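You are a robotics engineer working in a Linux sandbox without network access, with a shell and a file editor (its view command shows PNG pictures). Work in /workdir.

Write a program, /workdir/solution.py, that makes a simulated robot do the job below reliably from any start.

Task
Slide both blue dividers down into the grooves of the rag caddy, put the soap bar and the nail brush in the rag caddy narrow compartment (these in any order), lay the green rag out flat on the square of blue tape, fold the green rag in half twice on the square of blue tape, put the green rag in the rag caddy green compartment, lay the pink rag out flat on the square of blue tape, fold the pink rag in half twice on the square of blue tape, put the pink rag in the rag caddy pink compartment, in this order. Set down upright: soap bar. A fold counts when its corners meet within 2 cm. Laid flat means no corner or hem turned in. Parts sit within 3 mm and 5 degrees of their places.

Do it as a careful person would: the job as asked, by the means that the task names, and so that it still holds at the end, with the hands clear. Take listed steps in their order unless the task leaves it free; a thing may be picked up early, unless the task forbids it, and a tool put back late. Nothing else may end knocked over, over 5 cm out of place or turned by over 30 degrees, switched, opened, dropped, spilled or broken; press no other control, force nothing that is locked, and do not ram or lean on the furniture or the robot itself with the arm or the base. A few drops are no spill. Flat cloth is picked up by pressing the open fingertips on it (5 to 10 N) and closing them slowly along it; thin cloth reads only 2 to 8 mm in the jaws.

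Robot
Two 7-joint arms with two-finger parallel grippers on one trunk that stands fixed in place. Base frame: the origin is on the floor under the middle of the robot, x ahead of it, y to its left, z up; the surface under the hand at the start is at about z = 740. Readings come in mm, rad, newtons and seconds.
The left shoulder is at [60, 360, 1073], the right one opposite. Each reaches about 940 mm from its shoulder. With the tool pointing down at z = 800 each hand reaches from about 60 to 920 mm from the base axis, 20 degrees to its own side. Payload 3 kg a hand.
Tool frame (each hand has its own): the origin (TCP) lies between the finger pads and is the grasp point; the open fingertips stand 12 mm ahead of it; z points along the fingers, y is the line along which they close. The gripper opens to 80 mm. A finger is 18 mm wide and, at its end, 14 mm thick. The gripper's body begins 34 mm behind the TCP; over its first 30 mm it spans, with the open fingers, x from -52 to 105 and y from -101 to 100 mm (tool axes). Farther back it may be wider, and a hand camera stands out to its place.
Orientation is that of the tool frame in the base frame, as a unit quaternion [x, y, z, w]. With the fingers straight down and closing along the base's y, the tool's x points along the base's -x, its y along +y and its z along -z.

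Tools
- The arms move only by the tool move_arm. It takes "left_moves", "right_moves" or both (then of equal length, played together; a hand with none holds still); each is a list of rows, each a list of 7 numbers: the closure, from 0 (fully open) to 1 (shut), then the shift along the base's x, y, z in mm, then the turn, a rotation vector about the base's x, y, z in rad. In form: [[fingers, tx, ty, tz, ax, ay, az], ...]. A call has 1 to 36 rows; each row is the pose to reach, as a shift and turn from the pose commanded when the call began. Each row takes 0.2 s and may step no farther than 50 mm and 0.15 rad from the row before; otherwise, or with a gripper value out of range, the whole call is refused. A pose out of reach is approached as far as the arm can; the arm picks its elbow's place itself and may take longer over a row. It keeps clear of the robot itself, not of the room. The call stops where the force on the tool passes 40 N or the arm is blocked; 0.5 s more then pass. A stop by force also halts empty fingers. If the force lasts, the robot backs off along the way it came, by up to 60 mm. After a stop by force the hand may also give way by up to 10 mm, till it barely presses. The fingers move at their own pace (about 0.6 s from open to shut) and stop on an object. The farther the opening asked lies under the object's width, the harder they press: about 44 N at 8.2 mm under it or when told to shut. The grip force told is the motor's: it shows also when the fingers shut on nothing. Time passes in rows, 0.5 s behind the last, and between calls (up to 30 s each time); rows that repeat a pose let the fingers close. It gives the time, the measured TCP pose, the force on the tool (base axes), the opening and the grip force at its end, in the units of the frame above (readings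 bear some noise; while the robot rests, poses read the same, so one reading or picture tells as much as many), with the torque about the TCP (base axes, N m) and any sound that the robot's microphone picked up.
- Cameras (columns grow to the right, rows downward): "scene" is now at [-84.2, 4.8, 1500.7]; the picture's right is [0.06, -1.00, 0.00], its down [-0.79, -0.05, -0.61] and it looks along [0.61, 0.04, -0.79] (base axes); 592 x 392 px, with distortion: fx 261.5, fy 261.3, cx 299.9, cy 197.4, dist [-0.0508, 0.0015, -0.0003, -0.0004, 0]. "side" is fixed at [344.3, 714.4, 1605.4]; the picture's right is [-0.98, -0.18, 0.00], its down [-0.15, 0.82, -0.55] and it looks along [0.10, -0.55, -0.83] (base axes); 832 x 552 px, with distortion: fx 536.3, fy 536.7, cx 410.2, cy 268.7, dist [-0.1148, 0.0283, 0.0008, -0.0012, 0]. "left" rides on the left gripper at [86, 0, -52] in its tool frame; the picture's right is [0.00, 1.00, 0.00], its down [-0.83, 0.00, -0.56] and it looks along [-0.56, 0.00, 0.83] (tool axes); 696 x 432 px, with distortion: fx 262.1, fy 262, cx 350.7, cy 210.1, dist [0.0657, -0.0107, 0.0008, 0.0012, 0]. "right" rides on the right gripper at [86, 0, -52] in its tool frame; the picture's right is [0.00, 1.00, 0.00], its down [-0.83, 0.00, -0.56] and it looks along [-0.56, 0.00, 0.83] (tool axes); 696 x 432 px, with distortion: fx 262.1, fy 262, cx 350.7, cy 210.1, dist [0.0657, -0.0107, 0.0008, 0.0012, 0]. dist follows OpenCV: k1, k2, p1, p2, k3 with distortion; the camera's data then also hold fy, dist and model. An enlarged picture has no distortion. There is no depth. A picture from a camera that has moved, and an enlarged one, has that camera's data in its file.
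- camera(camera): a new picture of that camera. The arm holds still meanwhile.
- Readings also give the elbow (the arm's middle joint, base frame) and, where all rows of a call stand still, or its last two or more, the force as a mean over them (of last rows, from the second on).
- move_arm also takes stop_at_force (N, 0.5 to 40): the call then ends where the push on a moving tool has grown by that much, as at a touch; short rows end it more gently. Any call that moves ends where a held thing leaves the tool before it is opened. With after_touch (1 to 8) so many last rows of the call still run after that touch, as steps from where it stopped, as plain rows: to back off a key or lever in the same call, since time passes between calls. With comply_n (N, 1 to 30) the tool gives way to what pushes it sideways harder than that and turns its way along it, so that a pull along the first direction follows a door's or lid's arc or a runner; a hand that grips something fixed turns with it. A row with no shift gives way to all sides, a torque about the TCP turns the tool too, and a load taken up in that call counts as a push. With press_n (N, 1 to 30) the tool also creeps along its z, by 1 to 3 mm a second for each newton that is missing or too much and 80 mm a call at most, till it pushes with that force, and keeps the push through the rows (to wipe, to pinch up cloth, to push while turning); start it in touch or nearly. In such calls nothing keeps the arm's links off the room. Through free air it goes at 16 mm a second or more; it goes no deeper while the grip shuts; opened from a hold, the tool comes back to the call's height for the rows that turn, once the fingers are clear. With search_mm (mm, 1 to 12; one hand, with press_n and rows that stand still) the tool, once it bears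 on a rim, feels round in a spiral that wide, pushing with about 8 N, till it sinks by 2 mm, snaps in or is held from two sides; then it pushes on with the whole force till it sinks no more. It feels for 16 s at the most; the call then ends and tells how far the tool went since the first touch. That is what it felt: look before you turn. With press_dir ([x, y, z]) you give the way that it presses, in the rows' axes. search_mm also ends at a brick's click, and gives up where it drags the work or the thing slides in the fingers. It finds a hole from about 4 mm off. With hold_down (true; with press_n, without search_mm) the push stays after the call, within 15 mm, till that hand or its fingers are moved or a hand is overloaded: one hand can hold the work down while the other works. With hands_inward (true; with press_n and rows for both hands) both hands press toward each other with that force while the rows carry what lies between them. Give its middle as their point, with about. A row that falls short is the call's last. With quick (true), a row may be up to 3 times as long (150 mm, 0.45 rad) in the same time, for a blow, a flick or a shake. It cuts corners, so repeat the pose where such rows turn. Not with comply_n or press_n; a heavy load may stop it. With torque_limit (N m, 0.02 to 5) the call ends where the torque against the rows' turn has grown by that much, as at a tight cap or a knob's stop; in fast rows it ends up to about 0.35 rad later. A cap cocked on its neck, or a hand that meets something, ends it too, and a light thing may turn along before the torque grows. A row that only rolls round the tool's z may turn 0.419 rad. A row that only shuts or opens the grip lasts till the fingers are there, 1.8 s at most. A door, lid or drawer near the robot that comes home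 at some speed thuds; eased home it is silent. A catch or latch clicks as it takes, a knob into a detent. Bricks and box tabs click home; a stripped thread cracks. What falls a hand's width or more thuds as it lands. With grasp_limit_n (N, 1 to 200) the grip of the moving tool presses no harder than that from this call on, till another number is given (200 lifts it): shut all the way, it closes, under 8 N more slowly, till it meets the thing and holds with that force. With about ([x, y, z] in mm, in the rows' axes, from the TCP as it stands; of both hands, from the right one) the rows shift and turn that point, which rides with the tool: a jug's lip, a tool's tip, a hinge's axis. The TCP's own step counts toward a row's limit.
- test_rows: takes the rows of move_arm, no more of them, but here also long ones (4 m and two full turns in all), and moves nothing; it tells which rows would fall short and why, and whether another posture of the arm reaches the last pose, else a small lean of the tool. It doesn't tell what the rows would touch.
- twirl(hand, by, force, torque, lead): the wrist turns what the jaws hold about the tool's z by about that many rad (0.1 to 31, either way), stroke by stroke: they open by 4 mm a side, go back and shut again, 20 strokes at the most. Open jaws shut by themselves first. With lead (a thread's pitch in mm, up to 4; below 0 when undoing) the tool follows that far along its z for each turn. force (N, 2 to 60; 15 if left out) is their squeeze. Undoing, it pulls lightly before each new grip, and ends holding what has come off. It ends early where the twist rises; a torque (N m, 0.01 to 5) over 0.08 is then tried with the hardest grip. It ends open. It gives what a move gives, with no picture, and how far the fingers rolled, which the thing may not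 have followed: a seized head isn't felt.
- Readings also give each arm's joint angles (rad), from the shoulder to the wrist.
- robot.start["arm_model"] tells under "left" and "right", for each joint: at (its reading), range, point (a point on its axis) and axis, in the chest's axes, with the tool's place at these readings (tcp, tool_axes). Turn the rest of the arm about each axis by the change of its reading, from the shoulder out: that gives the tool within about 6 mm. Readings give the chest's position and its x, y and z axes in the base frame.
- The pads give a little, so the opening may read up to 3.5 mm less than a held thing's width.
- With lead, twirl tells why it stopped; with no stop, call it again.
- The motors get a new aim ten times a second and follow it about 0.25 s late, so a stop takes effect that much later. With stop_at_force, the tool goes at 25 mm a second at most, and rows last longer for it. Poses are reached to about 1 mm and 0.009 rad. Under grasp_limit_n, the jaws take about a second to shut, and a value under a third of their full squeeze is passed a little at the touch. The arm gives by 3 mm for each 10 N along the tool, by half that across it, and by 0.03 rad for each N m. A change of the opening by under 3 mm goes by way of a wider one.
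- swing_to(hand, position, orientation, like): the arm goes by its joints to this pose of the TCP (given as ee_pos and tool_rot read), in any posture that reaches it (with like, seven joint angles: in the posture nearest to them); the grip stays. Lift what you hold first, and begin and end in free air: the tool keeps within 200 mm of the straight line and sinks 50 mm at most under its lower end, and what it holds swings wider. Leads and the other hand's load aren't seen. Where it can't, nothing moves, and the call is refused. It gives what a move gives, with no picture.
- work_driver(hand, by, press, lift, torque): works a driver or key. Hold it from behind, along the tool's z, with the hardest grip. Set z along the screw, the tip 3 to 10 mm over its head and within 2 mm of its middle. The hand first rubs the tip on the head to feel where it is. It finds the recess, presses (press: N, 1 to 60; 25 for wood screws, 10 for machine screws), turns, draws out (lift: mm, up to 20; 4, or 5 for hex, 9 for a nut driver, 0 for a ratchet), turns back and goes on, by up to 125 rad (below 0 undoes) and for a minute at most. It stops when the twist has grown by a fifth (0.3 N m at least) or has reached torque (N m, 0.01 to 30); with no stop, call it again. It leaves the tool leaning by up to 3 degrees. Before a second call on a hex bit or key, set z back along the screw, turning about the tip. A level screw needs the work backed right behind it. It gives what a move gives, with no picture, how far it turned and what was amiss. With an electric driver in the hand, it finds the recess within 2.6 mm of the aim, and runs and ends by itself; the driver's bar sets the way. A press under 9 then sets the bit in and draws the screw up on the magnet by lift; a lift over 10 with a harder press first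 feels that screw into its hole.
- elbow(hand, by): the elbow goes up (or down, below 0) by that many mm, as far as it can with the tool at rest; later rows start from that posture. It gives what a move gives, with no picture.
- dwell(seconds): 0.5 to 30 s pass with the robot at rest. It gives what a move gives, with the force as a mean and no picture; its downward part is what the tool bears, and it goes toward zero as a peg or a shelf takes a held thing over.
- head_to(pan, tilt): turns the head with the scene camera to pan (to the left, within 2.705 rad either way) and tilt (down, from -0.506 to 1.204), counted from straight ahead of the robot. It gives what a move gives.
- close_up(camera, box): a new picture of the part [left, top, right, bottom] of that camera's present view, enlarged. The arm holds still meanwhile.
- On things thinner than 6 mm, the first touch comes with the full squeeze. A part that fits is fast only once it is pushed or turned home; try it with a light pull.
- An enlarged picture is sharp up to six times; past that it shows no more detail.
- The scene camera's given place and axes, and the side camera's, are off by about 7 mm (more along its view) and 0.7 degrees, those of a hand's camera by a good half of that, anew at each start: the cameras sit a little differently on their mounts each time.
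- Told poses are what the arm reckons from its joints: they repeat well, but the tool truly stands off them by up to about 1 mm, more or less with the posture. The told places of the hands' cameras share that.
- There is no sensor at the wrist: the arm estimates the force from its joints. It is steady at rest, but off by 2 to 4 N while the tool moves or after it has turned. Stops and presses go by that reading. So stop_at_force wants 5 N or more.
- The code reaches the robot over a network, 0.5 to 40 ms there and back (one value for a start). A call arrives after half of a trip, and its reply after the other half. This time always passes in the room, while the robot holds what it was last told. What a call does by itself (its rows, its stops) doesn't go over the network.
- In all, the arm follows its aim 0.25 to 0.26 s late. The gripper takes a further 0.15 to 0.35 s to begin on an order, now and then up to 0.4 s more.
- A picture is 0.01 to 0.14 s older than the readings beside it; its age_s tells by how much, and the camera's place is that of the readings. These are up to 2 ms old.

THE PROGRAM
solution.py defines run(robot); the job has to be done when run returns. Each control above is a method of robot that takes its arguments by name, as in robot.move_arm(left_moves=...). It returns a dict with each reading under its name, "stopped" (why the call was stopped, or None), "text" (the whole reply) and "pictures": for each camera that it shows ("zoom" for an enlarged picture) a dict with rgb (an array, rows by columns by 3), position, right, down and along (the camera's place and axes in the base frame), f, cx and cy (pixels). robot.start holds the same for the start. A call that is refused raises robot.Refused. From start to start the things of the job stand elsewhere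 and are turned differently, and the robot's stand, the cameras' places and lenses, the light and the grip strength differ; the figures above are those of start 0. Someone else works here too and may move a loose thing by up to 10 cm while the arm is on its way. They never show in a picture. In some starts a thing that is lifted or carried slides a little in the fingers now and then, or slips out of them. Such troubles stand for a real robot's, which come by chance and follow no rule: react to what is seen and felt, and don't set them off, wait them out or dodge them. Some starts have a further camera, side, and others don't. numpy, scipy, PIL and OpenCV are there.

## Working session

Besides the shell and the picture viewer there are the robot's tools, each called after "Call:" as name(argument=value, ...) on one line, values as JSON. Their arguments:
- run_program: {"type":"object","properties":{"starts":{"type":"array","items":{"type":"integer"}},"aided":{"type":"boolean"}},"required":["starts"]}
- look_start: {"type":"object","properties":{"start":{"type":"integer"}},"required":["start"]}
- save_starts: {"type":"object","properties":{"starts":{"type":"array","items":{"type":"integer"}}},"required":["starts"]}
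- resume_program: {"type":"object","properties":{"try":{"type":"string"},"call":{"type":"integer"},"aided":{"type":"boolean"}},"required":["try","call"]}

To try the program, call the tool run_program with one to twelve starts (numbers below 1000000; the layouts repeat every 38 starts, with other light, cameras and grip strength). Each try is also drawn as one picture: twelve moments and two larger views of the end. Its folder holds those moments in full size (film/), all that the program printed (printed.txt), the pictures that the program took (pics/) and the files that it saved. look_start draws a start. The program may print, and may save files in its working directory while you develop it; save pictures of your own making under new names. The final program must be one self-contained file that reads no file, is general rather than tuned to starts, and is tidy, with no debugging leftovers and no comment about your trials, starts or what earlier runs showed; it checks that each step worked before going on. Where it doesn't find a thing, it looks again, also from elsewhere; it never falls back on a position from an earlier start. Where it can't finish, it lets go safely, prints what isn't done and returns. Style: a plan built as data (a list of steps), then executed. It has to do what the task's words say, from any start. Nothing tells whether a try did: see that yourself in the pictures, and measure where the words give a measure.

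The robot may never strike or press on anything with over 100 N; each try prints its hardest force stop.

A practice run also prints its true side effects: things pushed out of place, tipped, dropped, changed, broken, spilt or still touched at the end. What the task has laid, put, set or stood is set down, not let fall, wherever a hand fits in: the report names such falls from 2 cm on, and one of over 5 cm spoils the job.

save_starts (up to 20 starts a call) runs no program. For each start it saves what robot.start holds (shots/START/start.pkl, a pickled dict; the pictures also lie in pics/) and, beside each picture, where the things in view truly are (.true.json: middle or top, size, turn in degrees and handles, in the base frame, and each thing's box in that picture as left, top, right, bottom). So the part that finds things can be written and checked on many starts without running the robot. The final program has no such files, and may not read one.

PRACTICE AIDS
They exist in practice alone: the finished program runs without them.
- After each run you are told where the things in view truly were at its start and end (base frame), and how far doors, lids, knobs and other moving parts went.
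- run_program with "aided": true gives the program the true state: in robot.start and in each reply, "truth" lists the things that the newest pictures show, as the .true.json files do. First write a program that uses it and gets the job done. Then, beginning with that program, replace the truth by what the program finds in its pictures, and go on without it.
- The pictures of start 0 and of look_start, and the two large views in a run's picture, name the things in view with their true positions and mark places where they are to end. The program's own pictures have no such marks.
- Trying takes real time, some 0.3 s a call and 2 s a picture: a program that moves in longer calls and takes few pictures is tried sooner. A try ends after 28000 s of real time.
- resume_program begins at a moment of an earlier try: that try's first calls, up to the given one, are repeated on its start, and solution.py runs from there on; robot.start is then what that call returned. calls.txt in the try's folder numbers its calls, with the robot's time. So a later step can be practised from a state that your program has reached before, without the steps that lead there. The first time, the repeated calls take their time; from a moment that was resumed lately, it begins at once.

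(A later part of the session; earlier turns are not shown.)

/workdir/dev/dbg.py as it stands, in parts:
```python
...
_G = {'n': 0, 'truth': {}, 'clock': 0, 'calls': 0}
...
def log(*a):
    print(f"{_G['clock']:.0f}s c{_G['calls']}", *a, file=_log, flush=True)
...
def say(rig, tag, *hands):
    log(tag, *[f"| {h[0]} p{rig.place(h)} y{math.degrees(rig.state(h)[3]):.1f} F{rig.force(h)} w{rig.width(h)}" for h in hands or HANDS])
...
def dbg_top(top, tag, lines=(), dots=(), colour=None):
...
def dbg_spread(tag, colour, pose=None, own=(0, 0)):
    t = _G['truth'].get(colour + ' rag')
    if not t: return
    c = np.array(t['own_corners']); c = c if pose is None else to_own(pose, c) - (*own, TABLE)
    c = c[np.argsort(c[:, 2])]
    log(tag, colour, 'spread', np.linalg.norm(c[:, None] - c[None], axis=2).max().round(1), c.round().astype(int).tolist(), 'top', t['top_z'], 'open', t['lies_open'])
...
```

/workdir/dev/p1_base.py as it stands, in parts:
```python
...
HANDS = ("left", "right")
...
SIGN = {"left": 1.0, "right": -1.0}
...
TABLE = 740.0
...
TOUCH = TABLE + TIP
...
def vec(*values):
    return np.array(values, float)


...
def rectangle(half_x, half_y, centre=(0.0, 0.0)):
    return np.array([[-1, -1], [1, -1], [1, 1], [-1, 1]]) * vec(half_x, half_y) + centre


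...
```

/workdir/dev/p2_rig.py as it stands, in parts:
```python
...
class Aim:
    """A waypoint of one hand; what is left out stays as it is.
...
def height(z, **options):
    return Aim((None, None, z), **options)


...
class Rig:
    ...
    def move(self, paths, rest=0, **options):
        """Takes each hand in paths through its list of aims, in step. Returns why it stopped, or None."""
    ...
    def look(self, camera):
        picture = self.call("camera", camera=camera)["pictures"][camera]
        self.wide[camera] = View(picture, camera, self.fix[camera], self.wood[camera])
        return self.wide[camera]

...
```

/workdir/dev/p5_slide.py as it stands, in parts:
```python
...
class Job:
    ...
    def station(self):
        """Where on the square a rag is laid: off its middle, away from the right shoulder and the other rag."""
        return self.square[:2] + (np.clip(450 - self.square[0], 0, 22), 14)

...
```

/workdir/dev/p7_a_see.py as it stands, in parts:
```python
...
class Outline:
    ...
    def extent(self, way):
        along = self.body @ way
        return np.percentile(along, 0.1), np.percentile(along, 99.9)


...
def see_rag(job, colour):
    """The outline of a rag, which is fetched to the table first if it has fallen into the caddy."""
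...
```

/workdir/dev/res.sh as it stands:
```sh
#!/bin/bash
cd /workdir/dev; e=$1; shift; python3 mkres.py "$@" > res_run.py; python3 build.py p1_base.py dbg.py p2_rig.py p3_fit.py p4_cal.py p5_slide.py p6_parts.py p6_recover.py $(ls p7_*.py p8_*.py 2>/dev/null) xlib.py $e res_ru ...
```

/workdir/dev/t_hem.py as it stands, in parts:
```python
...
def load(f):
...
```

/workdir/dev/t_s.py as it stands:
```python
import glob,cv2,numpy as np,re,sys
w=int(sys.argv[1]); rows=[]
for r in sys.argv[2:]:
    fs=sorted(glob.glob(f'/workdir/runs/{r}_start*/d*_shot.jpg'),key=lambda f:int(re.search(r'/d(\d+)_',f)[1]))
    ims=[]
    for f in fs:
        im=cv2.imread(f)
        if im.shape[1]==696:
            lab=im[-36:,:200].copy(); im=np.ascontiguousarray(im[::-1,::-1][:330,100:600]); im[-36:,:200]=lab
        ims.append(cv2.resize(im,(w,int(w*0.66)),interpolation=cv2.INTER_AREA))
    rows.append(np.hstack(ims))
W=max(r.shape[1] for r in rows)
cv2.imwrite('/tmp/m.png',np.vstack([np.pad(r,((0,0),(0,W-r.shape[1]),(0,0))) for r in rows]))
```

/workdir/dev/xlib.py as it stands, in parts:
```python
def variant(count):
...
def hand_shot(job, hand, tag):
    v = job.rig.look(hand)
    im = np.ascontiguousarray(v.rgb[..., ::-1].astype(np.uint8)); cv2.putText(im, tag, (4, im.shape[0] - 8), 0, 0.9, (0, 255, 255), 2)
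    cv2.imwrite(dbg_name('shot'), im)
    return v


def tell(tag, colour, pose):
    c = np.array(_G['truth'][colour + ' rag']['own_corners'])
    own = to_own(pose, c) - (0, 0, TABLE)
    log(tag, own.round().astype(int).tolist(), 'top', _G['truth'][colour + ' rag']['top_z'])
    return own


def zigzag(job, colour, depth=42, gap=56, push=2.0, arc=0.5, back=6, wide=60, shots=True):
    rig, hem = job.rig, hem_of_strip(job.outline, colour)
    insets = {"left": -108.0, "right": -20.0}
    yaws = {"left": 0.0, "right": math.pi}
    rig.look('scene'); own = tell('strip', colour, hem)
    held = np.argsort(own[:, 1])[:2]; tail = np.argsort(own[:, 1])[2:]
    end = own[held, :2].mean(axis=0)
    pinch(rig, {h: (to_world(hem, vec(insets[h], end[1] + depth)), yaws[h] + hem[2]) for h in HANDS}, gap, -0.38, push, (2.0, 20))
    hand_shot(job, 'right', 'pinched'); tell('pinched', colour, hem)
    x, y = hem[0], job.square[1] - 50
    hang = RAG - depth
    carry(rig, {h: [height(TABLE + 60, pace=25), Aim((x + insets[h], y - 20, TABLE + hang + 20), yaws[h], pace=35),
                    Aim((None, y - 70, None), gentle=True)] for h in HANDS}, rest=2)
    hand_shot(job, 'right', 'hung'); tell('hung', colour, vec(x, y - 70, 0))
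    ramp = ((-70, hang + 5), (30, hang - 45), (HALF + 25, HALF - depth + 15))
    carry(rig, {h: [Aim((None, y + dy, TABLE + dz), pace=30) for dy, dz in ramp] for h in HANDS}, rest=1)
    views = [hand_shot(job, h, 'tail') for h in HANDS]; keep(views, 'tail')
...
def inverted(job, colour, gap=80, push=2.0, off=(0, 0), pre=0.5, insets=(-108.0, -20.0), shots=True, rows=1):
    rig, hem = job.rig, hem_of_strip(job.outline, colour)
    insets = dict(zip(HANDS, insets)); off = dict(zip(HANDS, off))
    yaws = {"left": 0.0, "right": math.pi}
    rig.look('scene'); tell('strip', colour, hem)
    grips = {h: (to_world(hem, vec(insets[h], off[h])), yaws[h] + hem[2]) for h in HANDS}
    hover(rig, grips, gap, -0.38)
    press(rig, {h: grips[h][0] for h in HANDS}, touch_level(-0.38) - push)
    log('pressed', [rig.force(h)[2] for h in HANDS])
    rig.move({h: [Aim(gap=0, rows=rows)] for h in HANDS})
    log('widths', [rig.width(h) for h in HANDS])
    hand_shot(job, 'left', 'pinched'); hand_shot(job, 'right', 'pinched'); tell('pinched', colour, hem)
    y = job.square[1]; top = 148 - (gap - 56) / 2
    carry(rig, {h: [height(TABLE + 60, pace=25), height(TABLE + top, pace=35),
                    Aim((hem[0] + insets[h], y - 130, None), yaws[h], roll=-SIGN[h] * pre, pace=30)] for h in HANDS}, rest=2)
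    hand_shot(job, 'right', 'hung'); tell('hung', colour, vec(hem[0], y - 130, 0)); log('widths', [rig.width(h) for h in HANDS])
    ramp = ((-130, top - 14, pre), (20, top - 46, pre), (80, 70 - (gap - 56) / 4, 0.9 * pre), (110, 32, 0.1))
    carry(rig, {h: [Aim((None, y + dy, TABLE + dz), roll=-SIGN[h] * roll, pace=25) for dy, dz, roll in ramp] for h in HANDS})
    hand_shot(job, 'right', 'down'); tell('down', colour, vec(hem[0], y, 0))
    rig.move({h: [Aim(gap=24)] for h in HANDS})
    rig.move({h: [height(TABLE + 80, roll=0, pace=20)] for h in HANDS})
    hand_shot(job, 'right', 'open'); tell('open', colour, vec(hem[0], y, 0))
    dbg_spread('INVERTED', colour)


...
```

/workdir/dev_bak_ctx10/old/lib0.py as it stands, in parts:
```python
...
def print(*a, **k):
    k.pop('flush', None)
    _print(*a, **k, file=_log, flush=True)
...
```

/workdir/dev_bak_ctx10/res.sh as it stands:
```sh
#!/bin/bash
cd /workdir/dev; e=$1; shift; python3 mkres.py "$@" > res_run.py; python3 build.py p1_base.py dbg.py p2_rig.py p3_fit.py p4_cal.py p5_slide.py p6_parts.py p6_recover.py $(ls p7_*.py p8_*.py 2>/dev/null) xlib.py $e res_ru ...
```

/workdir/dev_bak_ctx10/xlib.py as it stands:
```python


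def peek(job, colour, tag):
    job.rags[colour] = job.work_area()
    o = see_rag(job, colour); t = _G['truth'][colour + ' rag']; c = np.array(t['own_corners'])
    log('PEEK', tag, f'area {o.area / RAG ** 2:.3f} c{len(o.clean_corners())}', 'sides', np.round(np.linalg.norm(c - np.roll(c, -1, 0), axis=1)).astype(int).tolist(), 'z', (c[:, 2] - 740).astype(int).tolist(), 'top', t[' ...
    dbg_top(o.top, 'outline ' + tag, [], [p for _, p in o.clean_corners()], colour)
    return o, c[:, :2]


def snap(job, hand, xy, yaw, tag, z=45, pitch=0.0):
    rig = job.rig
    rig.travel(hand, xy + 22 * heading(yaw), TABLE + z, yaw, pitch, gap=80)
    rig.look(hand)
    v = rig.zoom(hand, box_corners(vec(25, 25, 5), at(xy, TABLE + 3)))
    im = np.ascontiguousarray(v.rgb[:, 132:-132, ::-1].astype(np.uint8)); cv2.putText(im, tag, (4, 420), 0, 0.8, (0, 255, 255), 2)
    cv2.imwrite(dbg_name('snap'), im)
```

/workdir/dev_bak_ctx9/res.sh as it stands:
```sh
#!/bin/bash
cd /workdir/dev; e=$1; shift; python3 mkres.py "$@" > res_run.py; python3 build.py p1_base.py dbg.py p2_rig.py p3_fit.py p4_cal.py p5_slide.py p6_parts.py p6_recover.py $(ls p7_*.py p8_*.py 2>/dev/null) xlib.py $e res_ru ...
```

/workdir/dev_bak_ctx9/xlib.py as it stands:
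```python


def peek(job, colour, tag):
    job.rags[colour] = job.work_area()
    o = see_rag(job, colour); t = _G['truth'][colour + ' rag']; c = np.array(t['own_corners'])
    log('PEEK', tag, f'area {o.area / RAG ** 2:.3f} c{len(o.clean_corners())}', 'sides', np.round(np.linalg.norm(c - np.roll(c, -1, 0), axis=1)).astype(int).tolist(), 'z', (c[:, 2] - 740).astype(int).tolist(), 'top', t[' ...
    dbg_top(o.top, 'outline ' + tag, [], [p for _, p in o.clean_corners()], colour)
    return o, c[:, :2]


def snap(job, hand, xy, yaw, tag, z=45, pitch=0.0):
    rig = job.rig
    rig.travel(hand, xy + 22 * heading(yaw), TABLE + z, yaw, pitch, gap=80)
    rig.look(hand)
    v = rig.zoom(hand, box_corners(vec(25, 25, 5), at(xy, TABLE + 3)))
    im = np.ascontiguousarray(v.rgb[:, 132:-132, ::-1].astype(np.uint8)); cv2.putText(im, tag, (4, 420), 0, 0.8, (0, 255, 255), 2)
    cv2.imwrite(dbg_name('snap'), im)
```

View /tmp/m.png

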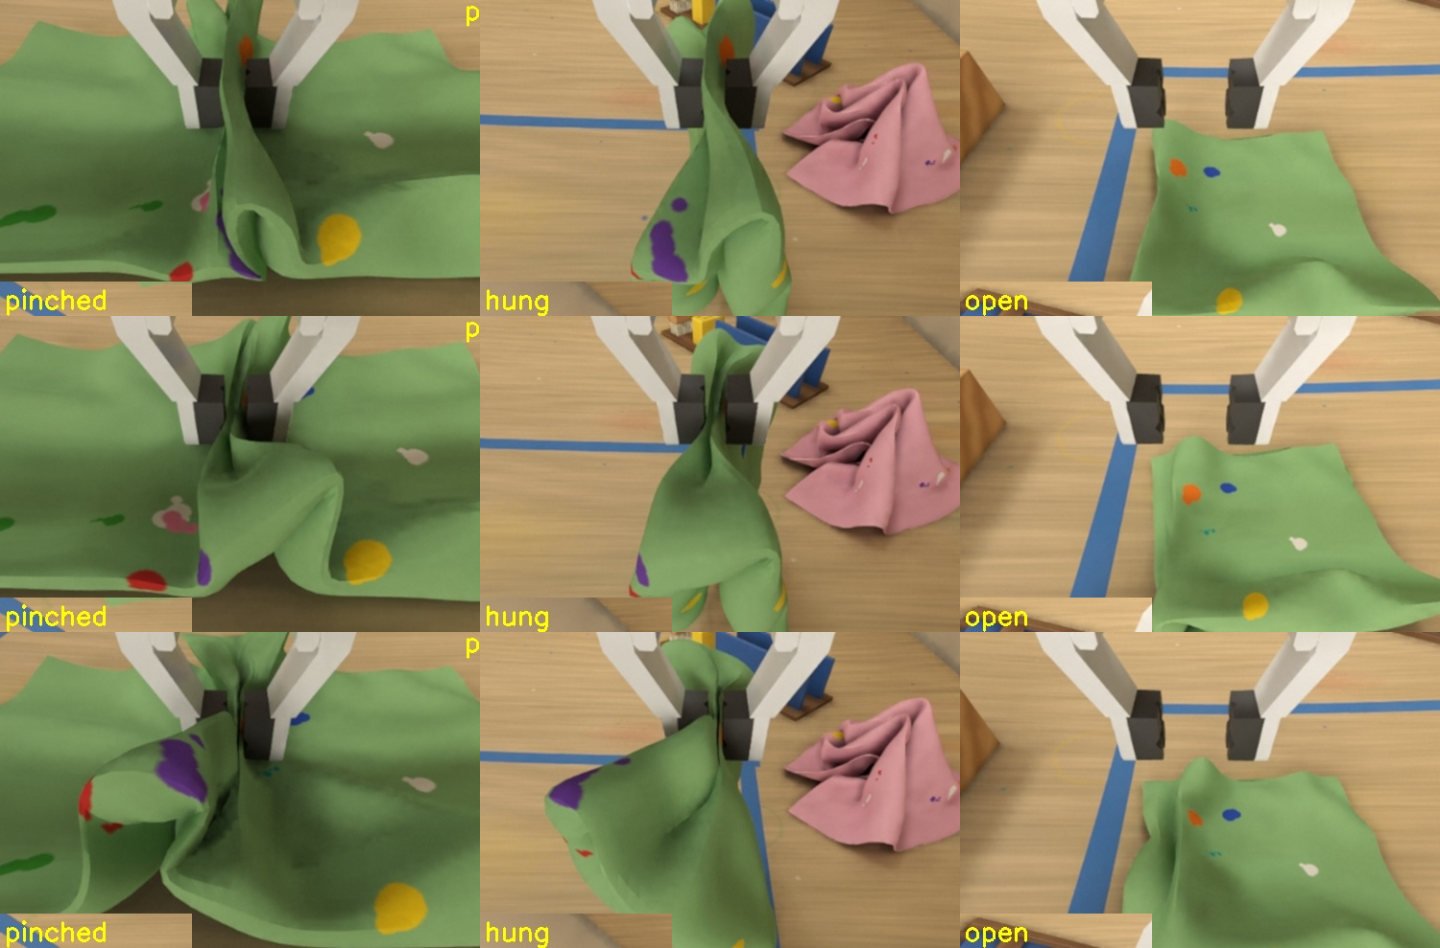

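```bash
cd /workdir/dev
cat >> xlib.py <<'EOF'


def squeeze(job, colour, width=126, gap=24, up=32, z=0.0, pitch=0.0):
    rig = job.rig
    job.rags[colour] = rectangle(110, 110, np.array(_G['truth'][colour + ' rag']['centre'][:2]))
    pack = see_rag(job, colour); dbg_top(pack.top, 'shot', [], [], colour)
    y = pack.extent(vec(0, 1))[0] + up
    band = pack.body[np.abs(pack.body[:, 1] - y - 5) < 30, 0]
    low, high = np.percentile(band, (0.2, 99.8)); x = (low + high) / 2
    log('band', round(high - low, 1))
    yaws = {"left": 0.0, "right": math.pi}
    wide = (high - low) / 2 + 9 + 9
    rig.move({h: [Aim((x - SIGN[h] * (wide + 20), y + SIGN[h] * 90, TABLE + 190), yaws[h], pitch, 0, gap), Aim((x - SIGN[h] * wide, y, TABLE + 70)), height(TOUCH + 6, pace=25), height(TOUCH + z, pace=3)] for h in HANDS}, rest=1)
    say(rig, 'fence')
    rig.move({h: [Aim((x - SIGN[h] * (width / 2 + 9), None, None), pace=4)] for h in HANDS}, rest=1)
    hand_shot(job, 'right', 'squeezed'); tell('squeezed', colour, vec(x, y, 0))
    rig.move({h: [Aim((x - SIGN[h] * (wide), None, None), pace=6), height(TABLE + 70)] for h in HANDS}, rest=1)
    hand_shot(job, 'right', 'freed'); tell('freed', colour, vec(x, y, 0))
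    dbg_spread('SQUEEZED', colour)
EOF
python3 - <<'EOF'
s=open('/workdir/dev/xlib.py').read()
s=s.replace("hand_shot(job, 'left', 'pinched'); hand_shot(job, 'right', 'pinched'); tell('pinched', colour, hem)","hand_shot(job, 'right', 'pinched'); tell('pinched', colour, hem)")
s=s.replace("    hand_shot(job, 'right', 'down'); tell('down', colour, vec(hem[0], y, 0))\n    rig.move({h: [Aim(gap=24)]","    rig.move({h: [Aim(gap=24)]")
s=s.replace("    rig.move({h: [height(TABLE + 80, roll=0, pace=20)] for h in HANDS})\n    hand_shot(job, 'right', 'open'); tell('open', colour, vec(hem[0], y, 0))\n    dbg_spread('INVERTED', colour)","    rig.move({h: [height(TABLE + 80, roll=0, pace=20)] for h in HANDS})\n    hand_shot(job, 'right', 'open'); tell('open', colour, vec(hem[0], y, 0))\n    dbg_spread('INVERTED', colour)\n    rig.move({h: [Aim((hem[0] + insets[h] - SIGN[h] * 44, y + 90 + SIGN[h] * 150, TABLE + 190))] for h in HANDS})")
s=s.replace("rig.look('scene'); tell('strip', colour, hem)\n    grips","tell('strip', colour, hem)\n    grips")
open('/workdir/dev/xlib.py','w').write(s)
EOF
cat > x2.py <<'EOF'

def exp(job, tag):
    colour = 'green'
    options = [dict(gap=80, push=3.5, insets=(-116, -14)), dict(gap=56), dict(gap=80, off=(3, -2))][variant(3)]
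    log('variant', options)
    job.rags[colour] = rectangle(90, 150, job.station()); job.outline = see_rag(job, colour)
    inverted(job, colour, **options)
    squeeze(job, colour)
EOF
echo 0 > counter; ./res.sh x2.py 045:2:174; python3 -c "
import json,glob
t=json.load(open(sorted(glob.glob('/workdir/shots/0/pics/*scene*.true.json'))[0]))
print([x for x in (t if isinstance(t,list) else t.get('things',t)) if 'green rag'==x['name']])"
```

```text
2845 lines
[{'name': 'green rag', 'centre': [355.0, -306.0, 757.0], 'corners': [[285.0, -381.0, 741.0], [397.0, -377.0, 753.0], [380.0, -184.0, 741.0], [332.0, -191.0, 747.0]], 'top_z': 782.0, 'own_corners': [[285.0, -381.0, 741.0], [346.0, -305.0, 741.0], [380.0, -184.0, 741.0], [313.0, -342.0, 742.0]], 'lies_open': 0.26, 'box': [363, 218, 429, 257]}]
```

Call:
resume_program(try="045_start2", call=174, aided=true)

```text
start 2: the program ran to its end; ended at 397 s after 31 calls; force stops 0; side effects: none; picture: runs/054_start2/film.png
truly, at the start (base frame, mm): rag caddy middle [420.0, 228.0, 760.0], turned 179.0 degrees; divider middle [660.0, -221.0, 769.0], turned 40.0 degrees; divider middle [631.0, -188.0, 769.0], turned 40.0 degrees; soap bar middle [747.0, -119.0, 764.0], turned 130.0 degrees; rag caddy narrow compartment top [417.0, 54.0, 746.0], turned 179.0 degrees; nail brush middle [796.0, -77.0, 764.0], turned 130.0 degrees; green rag middle [353.0, -435.0, 758.0], its own corners [[291.0, -530.0, 741.0], [336.0, -447.0, 741.0], [355.0, -308.0, 741.0], [341.0, -489.0, 771.0]], 27% lying open; square of blue tape top [440.0, -140.0, 740.0], turned -90.0 degrees; rag caddy green compartment top [422.0, 337.0, 746.0], turned 179.0 degrees; pink rag middle [575.0, -434.0, 759.0], its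 own corners [[623.0, -445.0, 741.0], [584.0, -342.0, 750.0], [528.0, -341.0, 741.0], [549.0, -554.0, 741.0]], 34% lying open; rag caddy pink compartment top [419.0, 163.0, 746.0], turned 179.0 degrees; divider board middle [695.0, -163.0, 750.0], turned 40.0 degrees
truly, at the end (base frame, mm): rag caddy middle [459.0, 327.0, 760.0], turned 179.0 degrees; divider middle [799.0, -360.0, 769.0], turned 41.0 degrees; divider middle [771.0, -327.0, 769.0], turned 41.0 degrees; soap bar middle [887.0, -258.0, 764.0], turned 131.0 degrees; rag caddy narrow compartment top [457.0, 154.0, 746.0], turned 179.0 degrees; nail brush middle [935.0, -216.0, 764.0], turned 131.0 degrees; green rag middle [433.0, -52.0, 749.0], its own corners [[495.0, -100.0, 741.0], [483.0, -108.0, 741.0], [492.0, -118.0, 741.0], [496.0, -120.0, 748.0]], 25% lying open; square of blue tape top [440.0, -140.0, 740.0], turned -90.0 degrees; rag caddy green compartment top [460.0, 436.0, 746.0], turned 179.0 degrees; pink rag middle [575.0, -434.0, 759.0], its own corners [[623.0, -445.0, 741.0], [584.0, -342.0, 750.0], [528.0, -341.0, 741.0], [549.0, -554.0, 741.0]], 34% lying open; rag caddy pink compartment top [458.0, 263.0, 746.0], turned 179.0 degrees; divider board middle [835.0, -302.0, 750.0], turned 41.0 degrees
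```

Call:
resume_program(try="045_start2", call=174, aided=true)

```text
start 2: the program ran to its end; ended at 385 s after 23 calls; force stops 0; side effects: none; picture: runs/055_start2/film.png
truly, at the start (base frame, mm): rag caddy middle [420.0, 228.0, 760.0], turned 179.0 degrees; divider middle [660.0, -221.0, 769.0], turned 40.0 degrees; divider middle [631.0, -188.0, 769.0], turned 40.0 degrees; soap bar middle [747.0, -119.0, 764.0], turned 130.0 degrees; rag caddy narrow compartment top [417.0, 54.0, 746.0], turned 179.0 degrees; nail brush middle [796.0, -77.0, 764.0], turned 130.0 degrees; green rag middle [353.0, -435.0, 758.0], its own corners [[291.0, -530.0, 741.0], [336.0, -447.0, 741.0], [355.0, -308.0, 741.0], [341.0, -489.0, 771.0]], 27% lying open; square of blue tape top [440.0, -140.0, 740.0], turned -90.0 degrees; rag caddy green compartment top [422.0, 337.0, 746.0], turned 179.0 degrees; pink rag middle [575.0, -434.0, 759.0], its own corners [[623.0, -445.0, 741.0], [584.0, -342.0, 750.0], [528.0, -341.0, 741.0], [549.0, -554.0, 741.0]], 34% lying open; rag caddy pink compartment top [419.0, 163.0, 746.0], turned 179.0 degrees; divider board middle [695.0, -163.0, 750.0], turned 40.0 degrees
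truly, at the end (base frame, mm): rag caddy middle [459.0, 327.0, 760.0], turned 179.0 degrees; divider middle [799.0, -360.0, 769.0], turned 41.0 degrees; divider middle [771.0, -327.0, 769.0], turned 41.0 degrees; soap bar middle [887.0, -258.0, 764.0], turned 131.0 degrees; rag caddy narrow compartment top [457.0, 154.0, 746.0], turned 179.0 degrees; nail brush middle [935.0, -216.0, 764.0], turned 131.0 degrees; green rag middle [432.0, -64.0, 746.0], its own corners [[496.0, -123.0, 741.0], [474.0, -143.0, 741.0], [483.0, -132.0, 744.0], [493.0, -132.0, 752.0]], 27% lying open; square of blue tape top [440.0, -140.0, 740.0], turned -90.0 degrees; rag caddy green compartment top [460.0, 436.0, 746.0], turned 179.0 degrees; pink rag middle [575.0, -434.0, 759.0], its own corners [[623.0, -445.0, 741.0], [584.0, -342.0, 750.0], [528.0, -341.0, 741.0], [549.0, -554.0, 741.0]], 34% lying open; rag caddy pink compartment top [458.0, 263.0, 746.0], turned 179.0 degrees; divider board middle [835.0, -302.0, 750.0], turned 41.0 degrees
```

Call:
resume_program(try="045_start2", call=174, aided=true)

```text
start 2: the program ran to its end; ended at 397 s after 30 calls; force stops 1, the hardest at 40 N; side effects: none; picture: runs/056_start2/film.png
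truly, at the start (base frame, mm): rag caddy middle [420.0, 228.0, 760.0], turned 179.0 degrees; divider middle [660.0, -221.0, 769.0], turned 40.0 degrees; divider middle [631.0, -188.0, 769.0], turned 40.0 degrees; soap bar middle [747.0, -119.0, 764.0], turned 130.0 degrees; rag caddy narrow compartment top [417.0, 54.0, 746.0], turned 179.0 degrees; nail brush middle [796.0, -77.0, 764.0], turned 130.0 degrees; green rag middle [353.0, -435.0, 758.0], its own corners [[291.0, -530.0, 741.0], [336.0, -447.0, 741.0], [355.0, -308.0, 741.0], [341.0, -489.0, 771.0]], 27% lying open; square of blue tape top [440.0, -140.0, 740.0], turned -90.0 degrees; rag caddy green compartment top [422.0, 337.0, 746.0], turned 179.0 degrees; pink rag middle [575.0, -434.0, 759.0], its own corners [[623.0, -445.0, 741.0], [584.0, -342.0, 750.0], [528.0, -341.0, 741.0], [549.0, -554.0, 741.0]], 34% lying open; rag caddy pink compartment top [419.0, 163.0, 746.0], turned 179.0 degrees; divider board middle [695.0, -163.0, 750.0], turned 40.0 degrees
truly, at the end (base frame, mm): rag caddy middle [459.0, 327.0, 760.0], turned 179.0 degrees; divider middle [799.0, -360.0, 769.0], turned 41.0 degrees; divider middle [771.0, -327.0, 769.0], turned 41.0 degrees; soap bar middle [887.0, -258.0, 764.0], turned 131.0 degrees; rag caddy narrow compartment top [457.0, 154.0, 746.0], turned 179.0 degrees; nail brush middle [935.0, -216.0, 764.0], turned 131.0 degrees; green rag middle [433.0, -56.0, 746.0], its own corners [[492.0, -114.0, 741.0], [456.0, -120.0, 741.0], [498.0, -115.0, 742.0], [502.0, -118.0, 749.0]], 27% lying open; square of blue tape top [440.0, -140.0, 740.0], turned -90.0 degrees; rag caddy green compartment top [460.0, 436.0, 746.0], turned 179.0 degrees; pink rag middle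 [575.0, -434.0, 759.0], its own corners [[623.0, -445.0, 741.0], [584.0, -342.0, 750.0], [528.0, -341.0, 741.0], [549.0, -554.0, 741.0]], 34% lying open; rag caddy pink compartment top [458.0, 263.0, 746.0], turned 179.0 degrees; divider board middle [835.0, -302.0, 750.0], turned 41.0 degrees
```

```bash
cd /workdir/dev; for r in 054 055 056; do grep -vE "corner err|strip slant|pressed \||pinched \||FOLD1|done" ../runs/${r}_start2/log.txt | cut -c1-150; done;python3 t_s.py 320 054 055 056
```

```text
0s c1 variant {'gap': 80, 'push': 3.5, 'insets': (-116, -14)}
0s c2 strip [[-1, 131, 8], [-7, 131, 5], [-12, -131, 1], [-5, -132, 8]] top 761.0
347s c4 pressed [np.float64(12.3), np.float64(14.6)]
353s c5 widths [4.0, 6.8]
353s c6 pinched [[-2, 94, 8], [-10, 95, 5], [-10, -94, 1], [-2, -95, 9]] top 771.0
356s c8 hung [[-9, 6, 24], [-24, 0, 23], [-21, -22, 24], [-16, -28, 28]] top 884.0
356s c8 widths [4.0, 6.1]
362s c12 open [[-9, 39, 1], [-21, 31, 1], [-12, 21, 1], [-8, 19, 8]] top 787.0
362s c12 INVERTED green spread 21.2 [[495, -100, 741], [483, -108, 741], [492, -118, 741], [496, -120, 748]] top 787.0 open 0.25
362s c12    strays left 4 of 5 (array([ -96.4,  244.9, 1335.6]), np.float64(-192.3199950304104)) [-0.21, -0.66, 1.3, 2.86, 0.89, 0.41, 0.27] now -173.
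364s c13    strays left 3 of 5 (array([ 177.7,  388. , 1376.4]), np.float64(94.35121387105507)) [-0.98, 0.3, 1.65, 2.7, -1.48, 0.54, 1.99] now -78.0
367s c15    strays left 2 of 26 (array([  98. ,  559.5, 1328.8]), np.float64(195.21228992555905)) [-1.71, 0.8, 2.21, 2.96, -1.3, 0.85, 1.56] now 131.0
368s c16    strays left 2 of 26 (array([  27.5,  465.2, 1380.5]), np.float64(75.95333769281703)) [-2.19, 0.56, 2.71, 3.0, -0.96, 0.51, 1.36] now 32.0
369s c17    strays left 0 of 23 (array([  39.9,  501.9, 1366.5]), np.float64(120.11723654971625)) [-2.06, 0.64, 2.51, 2.97, -1.03, 0.63, 1.33] now 109
370s c18    strays left 0 of 23 (array([  28.8,  485.9, 1372.7]), np.float64(100.05178914448808)) [-2.14, 0.61, 2.61, 2.98, -0.96, 0.58, 1.29] now 88.
372s c19    strays left 5 of 20 (array([  41.4,  555.9, 1333.6]), np.float64(191.9552960637721)) [-1.99, 0.79, 2.28, 2.72, -0.85, 0.95, 0.91] now 156.
381s c23 band 143.0
389s c24    TEXT left hand out of reach, approached as far as the arm can: row 26 (row 26: the arm would meet the other arm; short by 13.0 mm and 0.0 
389s c24 fence | l p[337.8 -58.2 850.2] y0.1 F[1.2 1.1 2.9] w23.9 | r p[ 528.5 -111.1  839.4] y180.1 F[ 1.2 -2.4 -0.3] w23.8
389s c24    strays right 0 of 8 (array([ 322.1, -510.1, 1197.6]), np.float64(232.80125564461977)) [2.35, -1.1, -1.82, 2.19, -1.3, 1.12, -1.87] now 232
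391s c25    strays right 0 of 8 (array([ 268.9, -369.8, 1324. ]), np.float64(92.31521954380618)) [2.81, -0.49, -2.36, 2.26, -0.63, 0.61, -2.22] now 93
394s c28 squeezed [[60, -11, 1], [48, -19, 1], [58, -29, 1], [62, -31, 8]] top 787.0
394s c28    strays right 0 of 5 (array([ 314.5, -501.5, 1221.1]), np.float64(223.59902356988823)) [2.36, -1.01, -1.85, 2.23, -1.25, 1.04, -1.86] now 2
397s c31 freed [[60, -11, 1], [48, -19, 1], [58, -29, 1], [62, -31, 8]] top 787.0
397s c31 SQUEEZED green spread 21.2 [[495, -100, 741], [483, -108, 741], [492, -118, 741], [496, -120, 748]] top 787.0 open 0.25
0s c1 variant {'gap': 56}
0s c2 strip [[-1, 131, 8], [-7, 131, 5], [-12, -131, 1], [-5, -132, 8]] top 761.0
348s c4 pressed [np.float64(9.9), np.float64(11.3)]
351s c5 widths [3.0, 8.0]
351s c6 pinched [[-3, 108, 8], [-9, 108, 6], [-11, -106, 1], [-3, -108, 9]] top 767.0
354s c8 hung [[-4, 4, 23], [-28, -4, 9], [-23, -23, 25], [-13, -28, 29]] top 893.0
354s c8 widths [3.0, 4.0]
359s c12 open [[-8, 16, 1], [-30, -4, 1], [-21, 7, 4], [-11, 7, 12]] top 767.0
359s c12 INVERTED green spread 29.7 [[496, -123, 741], [474, -143, 741], [483, -132, 744], [493, -132, 752]] top 767.0 open 0.27
361s c13    strays left 0 of 26 (array([ -92.6,  232. , 1331.9]), np.float64(-195.9732416679105)) [-0.28, -0.67, 1.35, 2.84, 0.93, 0.41, 0.23] now -19
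372s c17 band 137.0
380s c18    TEXT left hand out of reach, approached as far as the arm can: row 26 (row 26: the arm would meet the other arm; short by 25.0 mm and 0.0 
380s c18 fence | l p[337.8 -70.7 859.5] y0.1 F[0.  0.  1.8] w24.1 | r p[ 524.  -130.6  839.3] y180.3 F[ 1.7 -0.4 -2.2] w24.1
380s c18    strays right 0 of 7 (array([ 311.2, -522.8, 1204. ]), np.float64(234.58945352199152)) [2.3, -1.08, -1.82, 2.23, -1.29, 1.1, -1.89] now 234
383s c20    TEXT left hand out of reach, approached as far as the arm can: row 4 (row 4: the arm would meet the other arm; short by 6.0 mm and 0.0 rad
383s c21 squeezed [[64, -15, 1], [42, -35, 1], [50, -24, 4], [60, -24, 12]] top 767.0
384s c23 freed [[64, -15, 1], [42, -35, 1], [50, -24, 4], [60, -24, 12]] top 767.0
384s c23 SQUEEZED green spread 29.7 [[496, -123, 741], [474, -143, 741], [483, -132, 744], [493, -132, 752]] top 767.0 open 0.27
0s c1 variant {'gap': 80, 'off': (3, -2)}
0s c2 strip [[-1, 131, 8], [-7, 131, 5], [-12, -131, 1], [-5, -132, 8]] top 761.0
347s c4 pressed [np.float64(10.5), np.float64(11.3)]
353s c5 widths [5.3, 7.6]
353s c6 pinched [[-2, 96, 7], [-12, 99, 6], [-10, -95, 1], [-3, -96, 9]] top 769.0
356s c8 hung [[-9, 7, 23], [-39, 6, 8], [-12, -20, 27], [-5, -27, 31]] top 886.0
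356s c8 widths [4.6, 5.1]
362s c12 open [[-12, 25, 1], [-48, 19, 1], [-6, 24, 2], [-2, 21, 9]] top 764.0
362s c12 INVERTED green spread 46.7 [[492, -114, 741], [456, -120, 741], [498, -115, 742], [502, -118, 749]] top 764.0 open 0.27
362s c12    strays left 4 of 5 (array([ -91.4,  237. , 1335. ]), np.float64(-192.28230948718178)) [-0.26, -0.66, 1.33, 2.85, 0.91, 0.41, 0.24] now -17
366s c14    strays left 2 of 26 (array([  69.2,  512.4, 1361.7]), np.float64(140.44689359512952)) [-1.89, 0.64, 2.38, 2.96, -1.18, 0.67, 1.48] now 76.
367s c15    strays left 2 of 26 (array([  45. ,  477.9, 1377.2]), np.float64(97.66964773966967)) [-2.08, 0.56, 2.57, 2.97, -1.06, 0.55, 1.4] now 47.0
369s c16    strays left 0 of 23 (array([  58.6,  518.1, 1358.8]), np.float64(144.28941002703542)) [-1.95, 0.66, 2.39, 2.94, -1.12, 0.68, 1.37] now 133
370s c17    strays left 0 of 23 (array([  29.8,  475.1, 1377.1]), np.float64(91.49199093545133)) [-2.18, 0.58, 2.63, 2.97, -0.94, 0.55, 1.27] now 81.0
379s c21 band 150.0
388s c22 fence | l p[341.4 -98.5 752.2] y0.1 F[0.1 0.3 6.2] w23.8 | r p[527.  -97.9 752.1] y180.2 F[ 1.4 -0.2  0.1] w23.9
388s c22    strays right 0 of 7 (array([ 349.6, -488.9, 1152.3]), np.float64(226.87120322517035)) [2.48, -1.21, -2.01, 2.12, -1.46, 1.02, -1.8] now 22
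390s c23    strays right 0 of 7 (array([ 336. , -402.2, 1242.7]), np.float64(144.58355402463022)) [2.78, -0.83, -2.34, 2.15, -1.09, 0.65, -1.91] now 1
392s c24    STOP in row 3 (left hand): the force on the tool passed its limit at 40 
392s c24    TEXT right hand out of reach, approached as far as the arm can: row 3 (row 3: the arm would meet the other arm; short by 3.0 mm and 0.0 ra
392s c25 squeezed [[58, -16, 1], [22, -22, 1], [64, -17, 2], [68, -20, 9]] top 764.0
392s c25    strays right 0 of 5 (array([ 347.2, -511.7, 1109. ]), np.float64(246.81860989948075)) [2.41, -1.37, -1.92, 2.12, -1.58, 1.17, -1.79] now 2
393s c26    strays right 0 of 5 (array([ 349.2, -482.7, 1162.7]), np.float64(220.94458027120206)) [2.5, -1.17, -2.03, 2.12, -1.43, 0.98, -1.8] now 222
394s c27    strays right 0 of 2 (array([ 334.3, -491.5, 1192.3]), np.float64(224.04604202935042)) [2.44, -1.1, -1.92, 2.16, -1.33, 1.05, -1.84] now 22
396s c30 freed [[58, -16, 1], [22, -22, 1], [64, -17, 2], [68, -20, 9]] top 764.0
396s c30 SQUEEZED green spread 46.7 [[492, -114, 741], [456, -120, 741], [498, -115, 742], [502, -118, 749]] top 764.0 open 0.27
```

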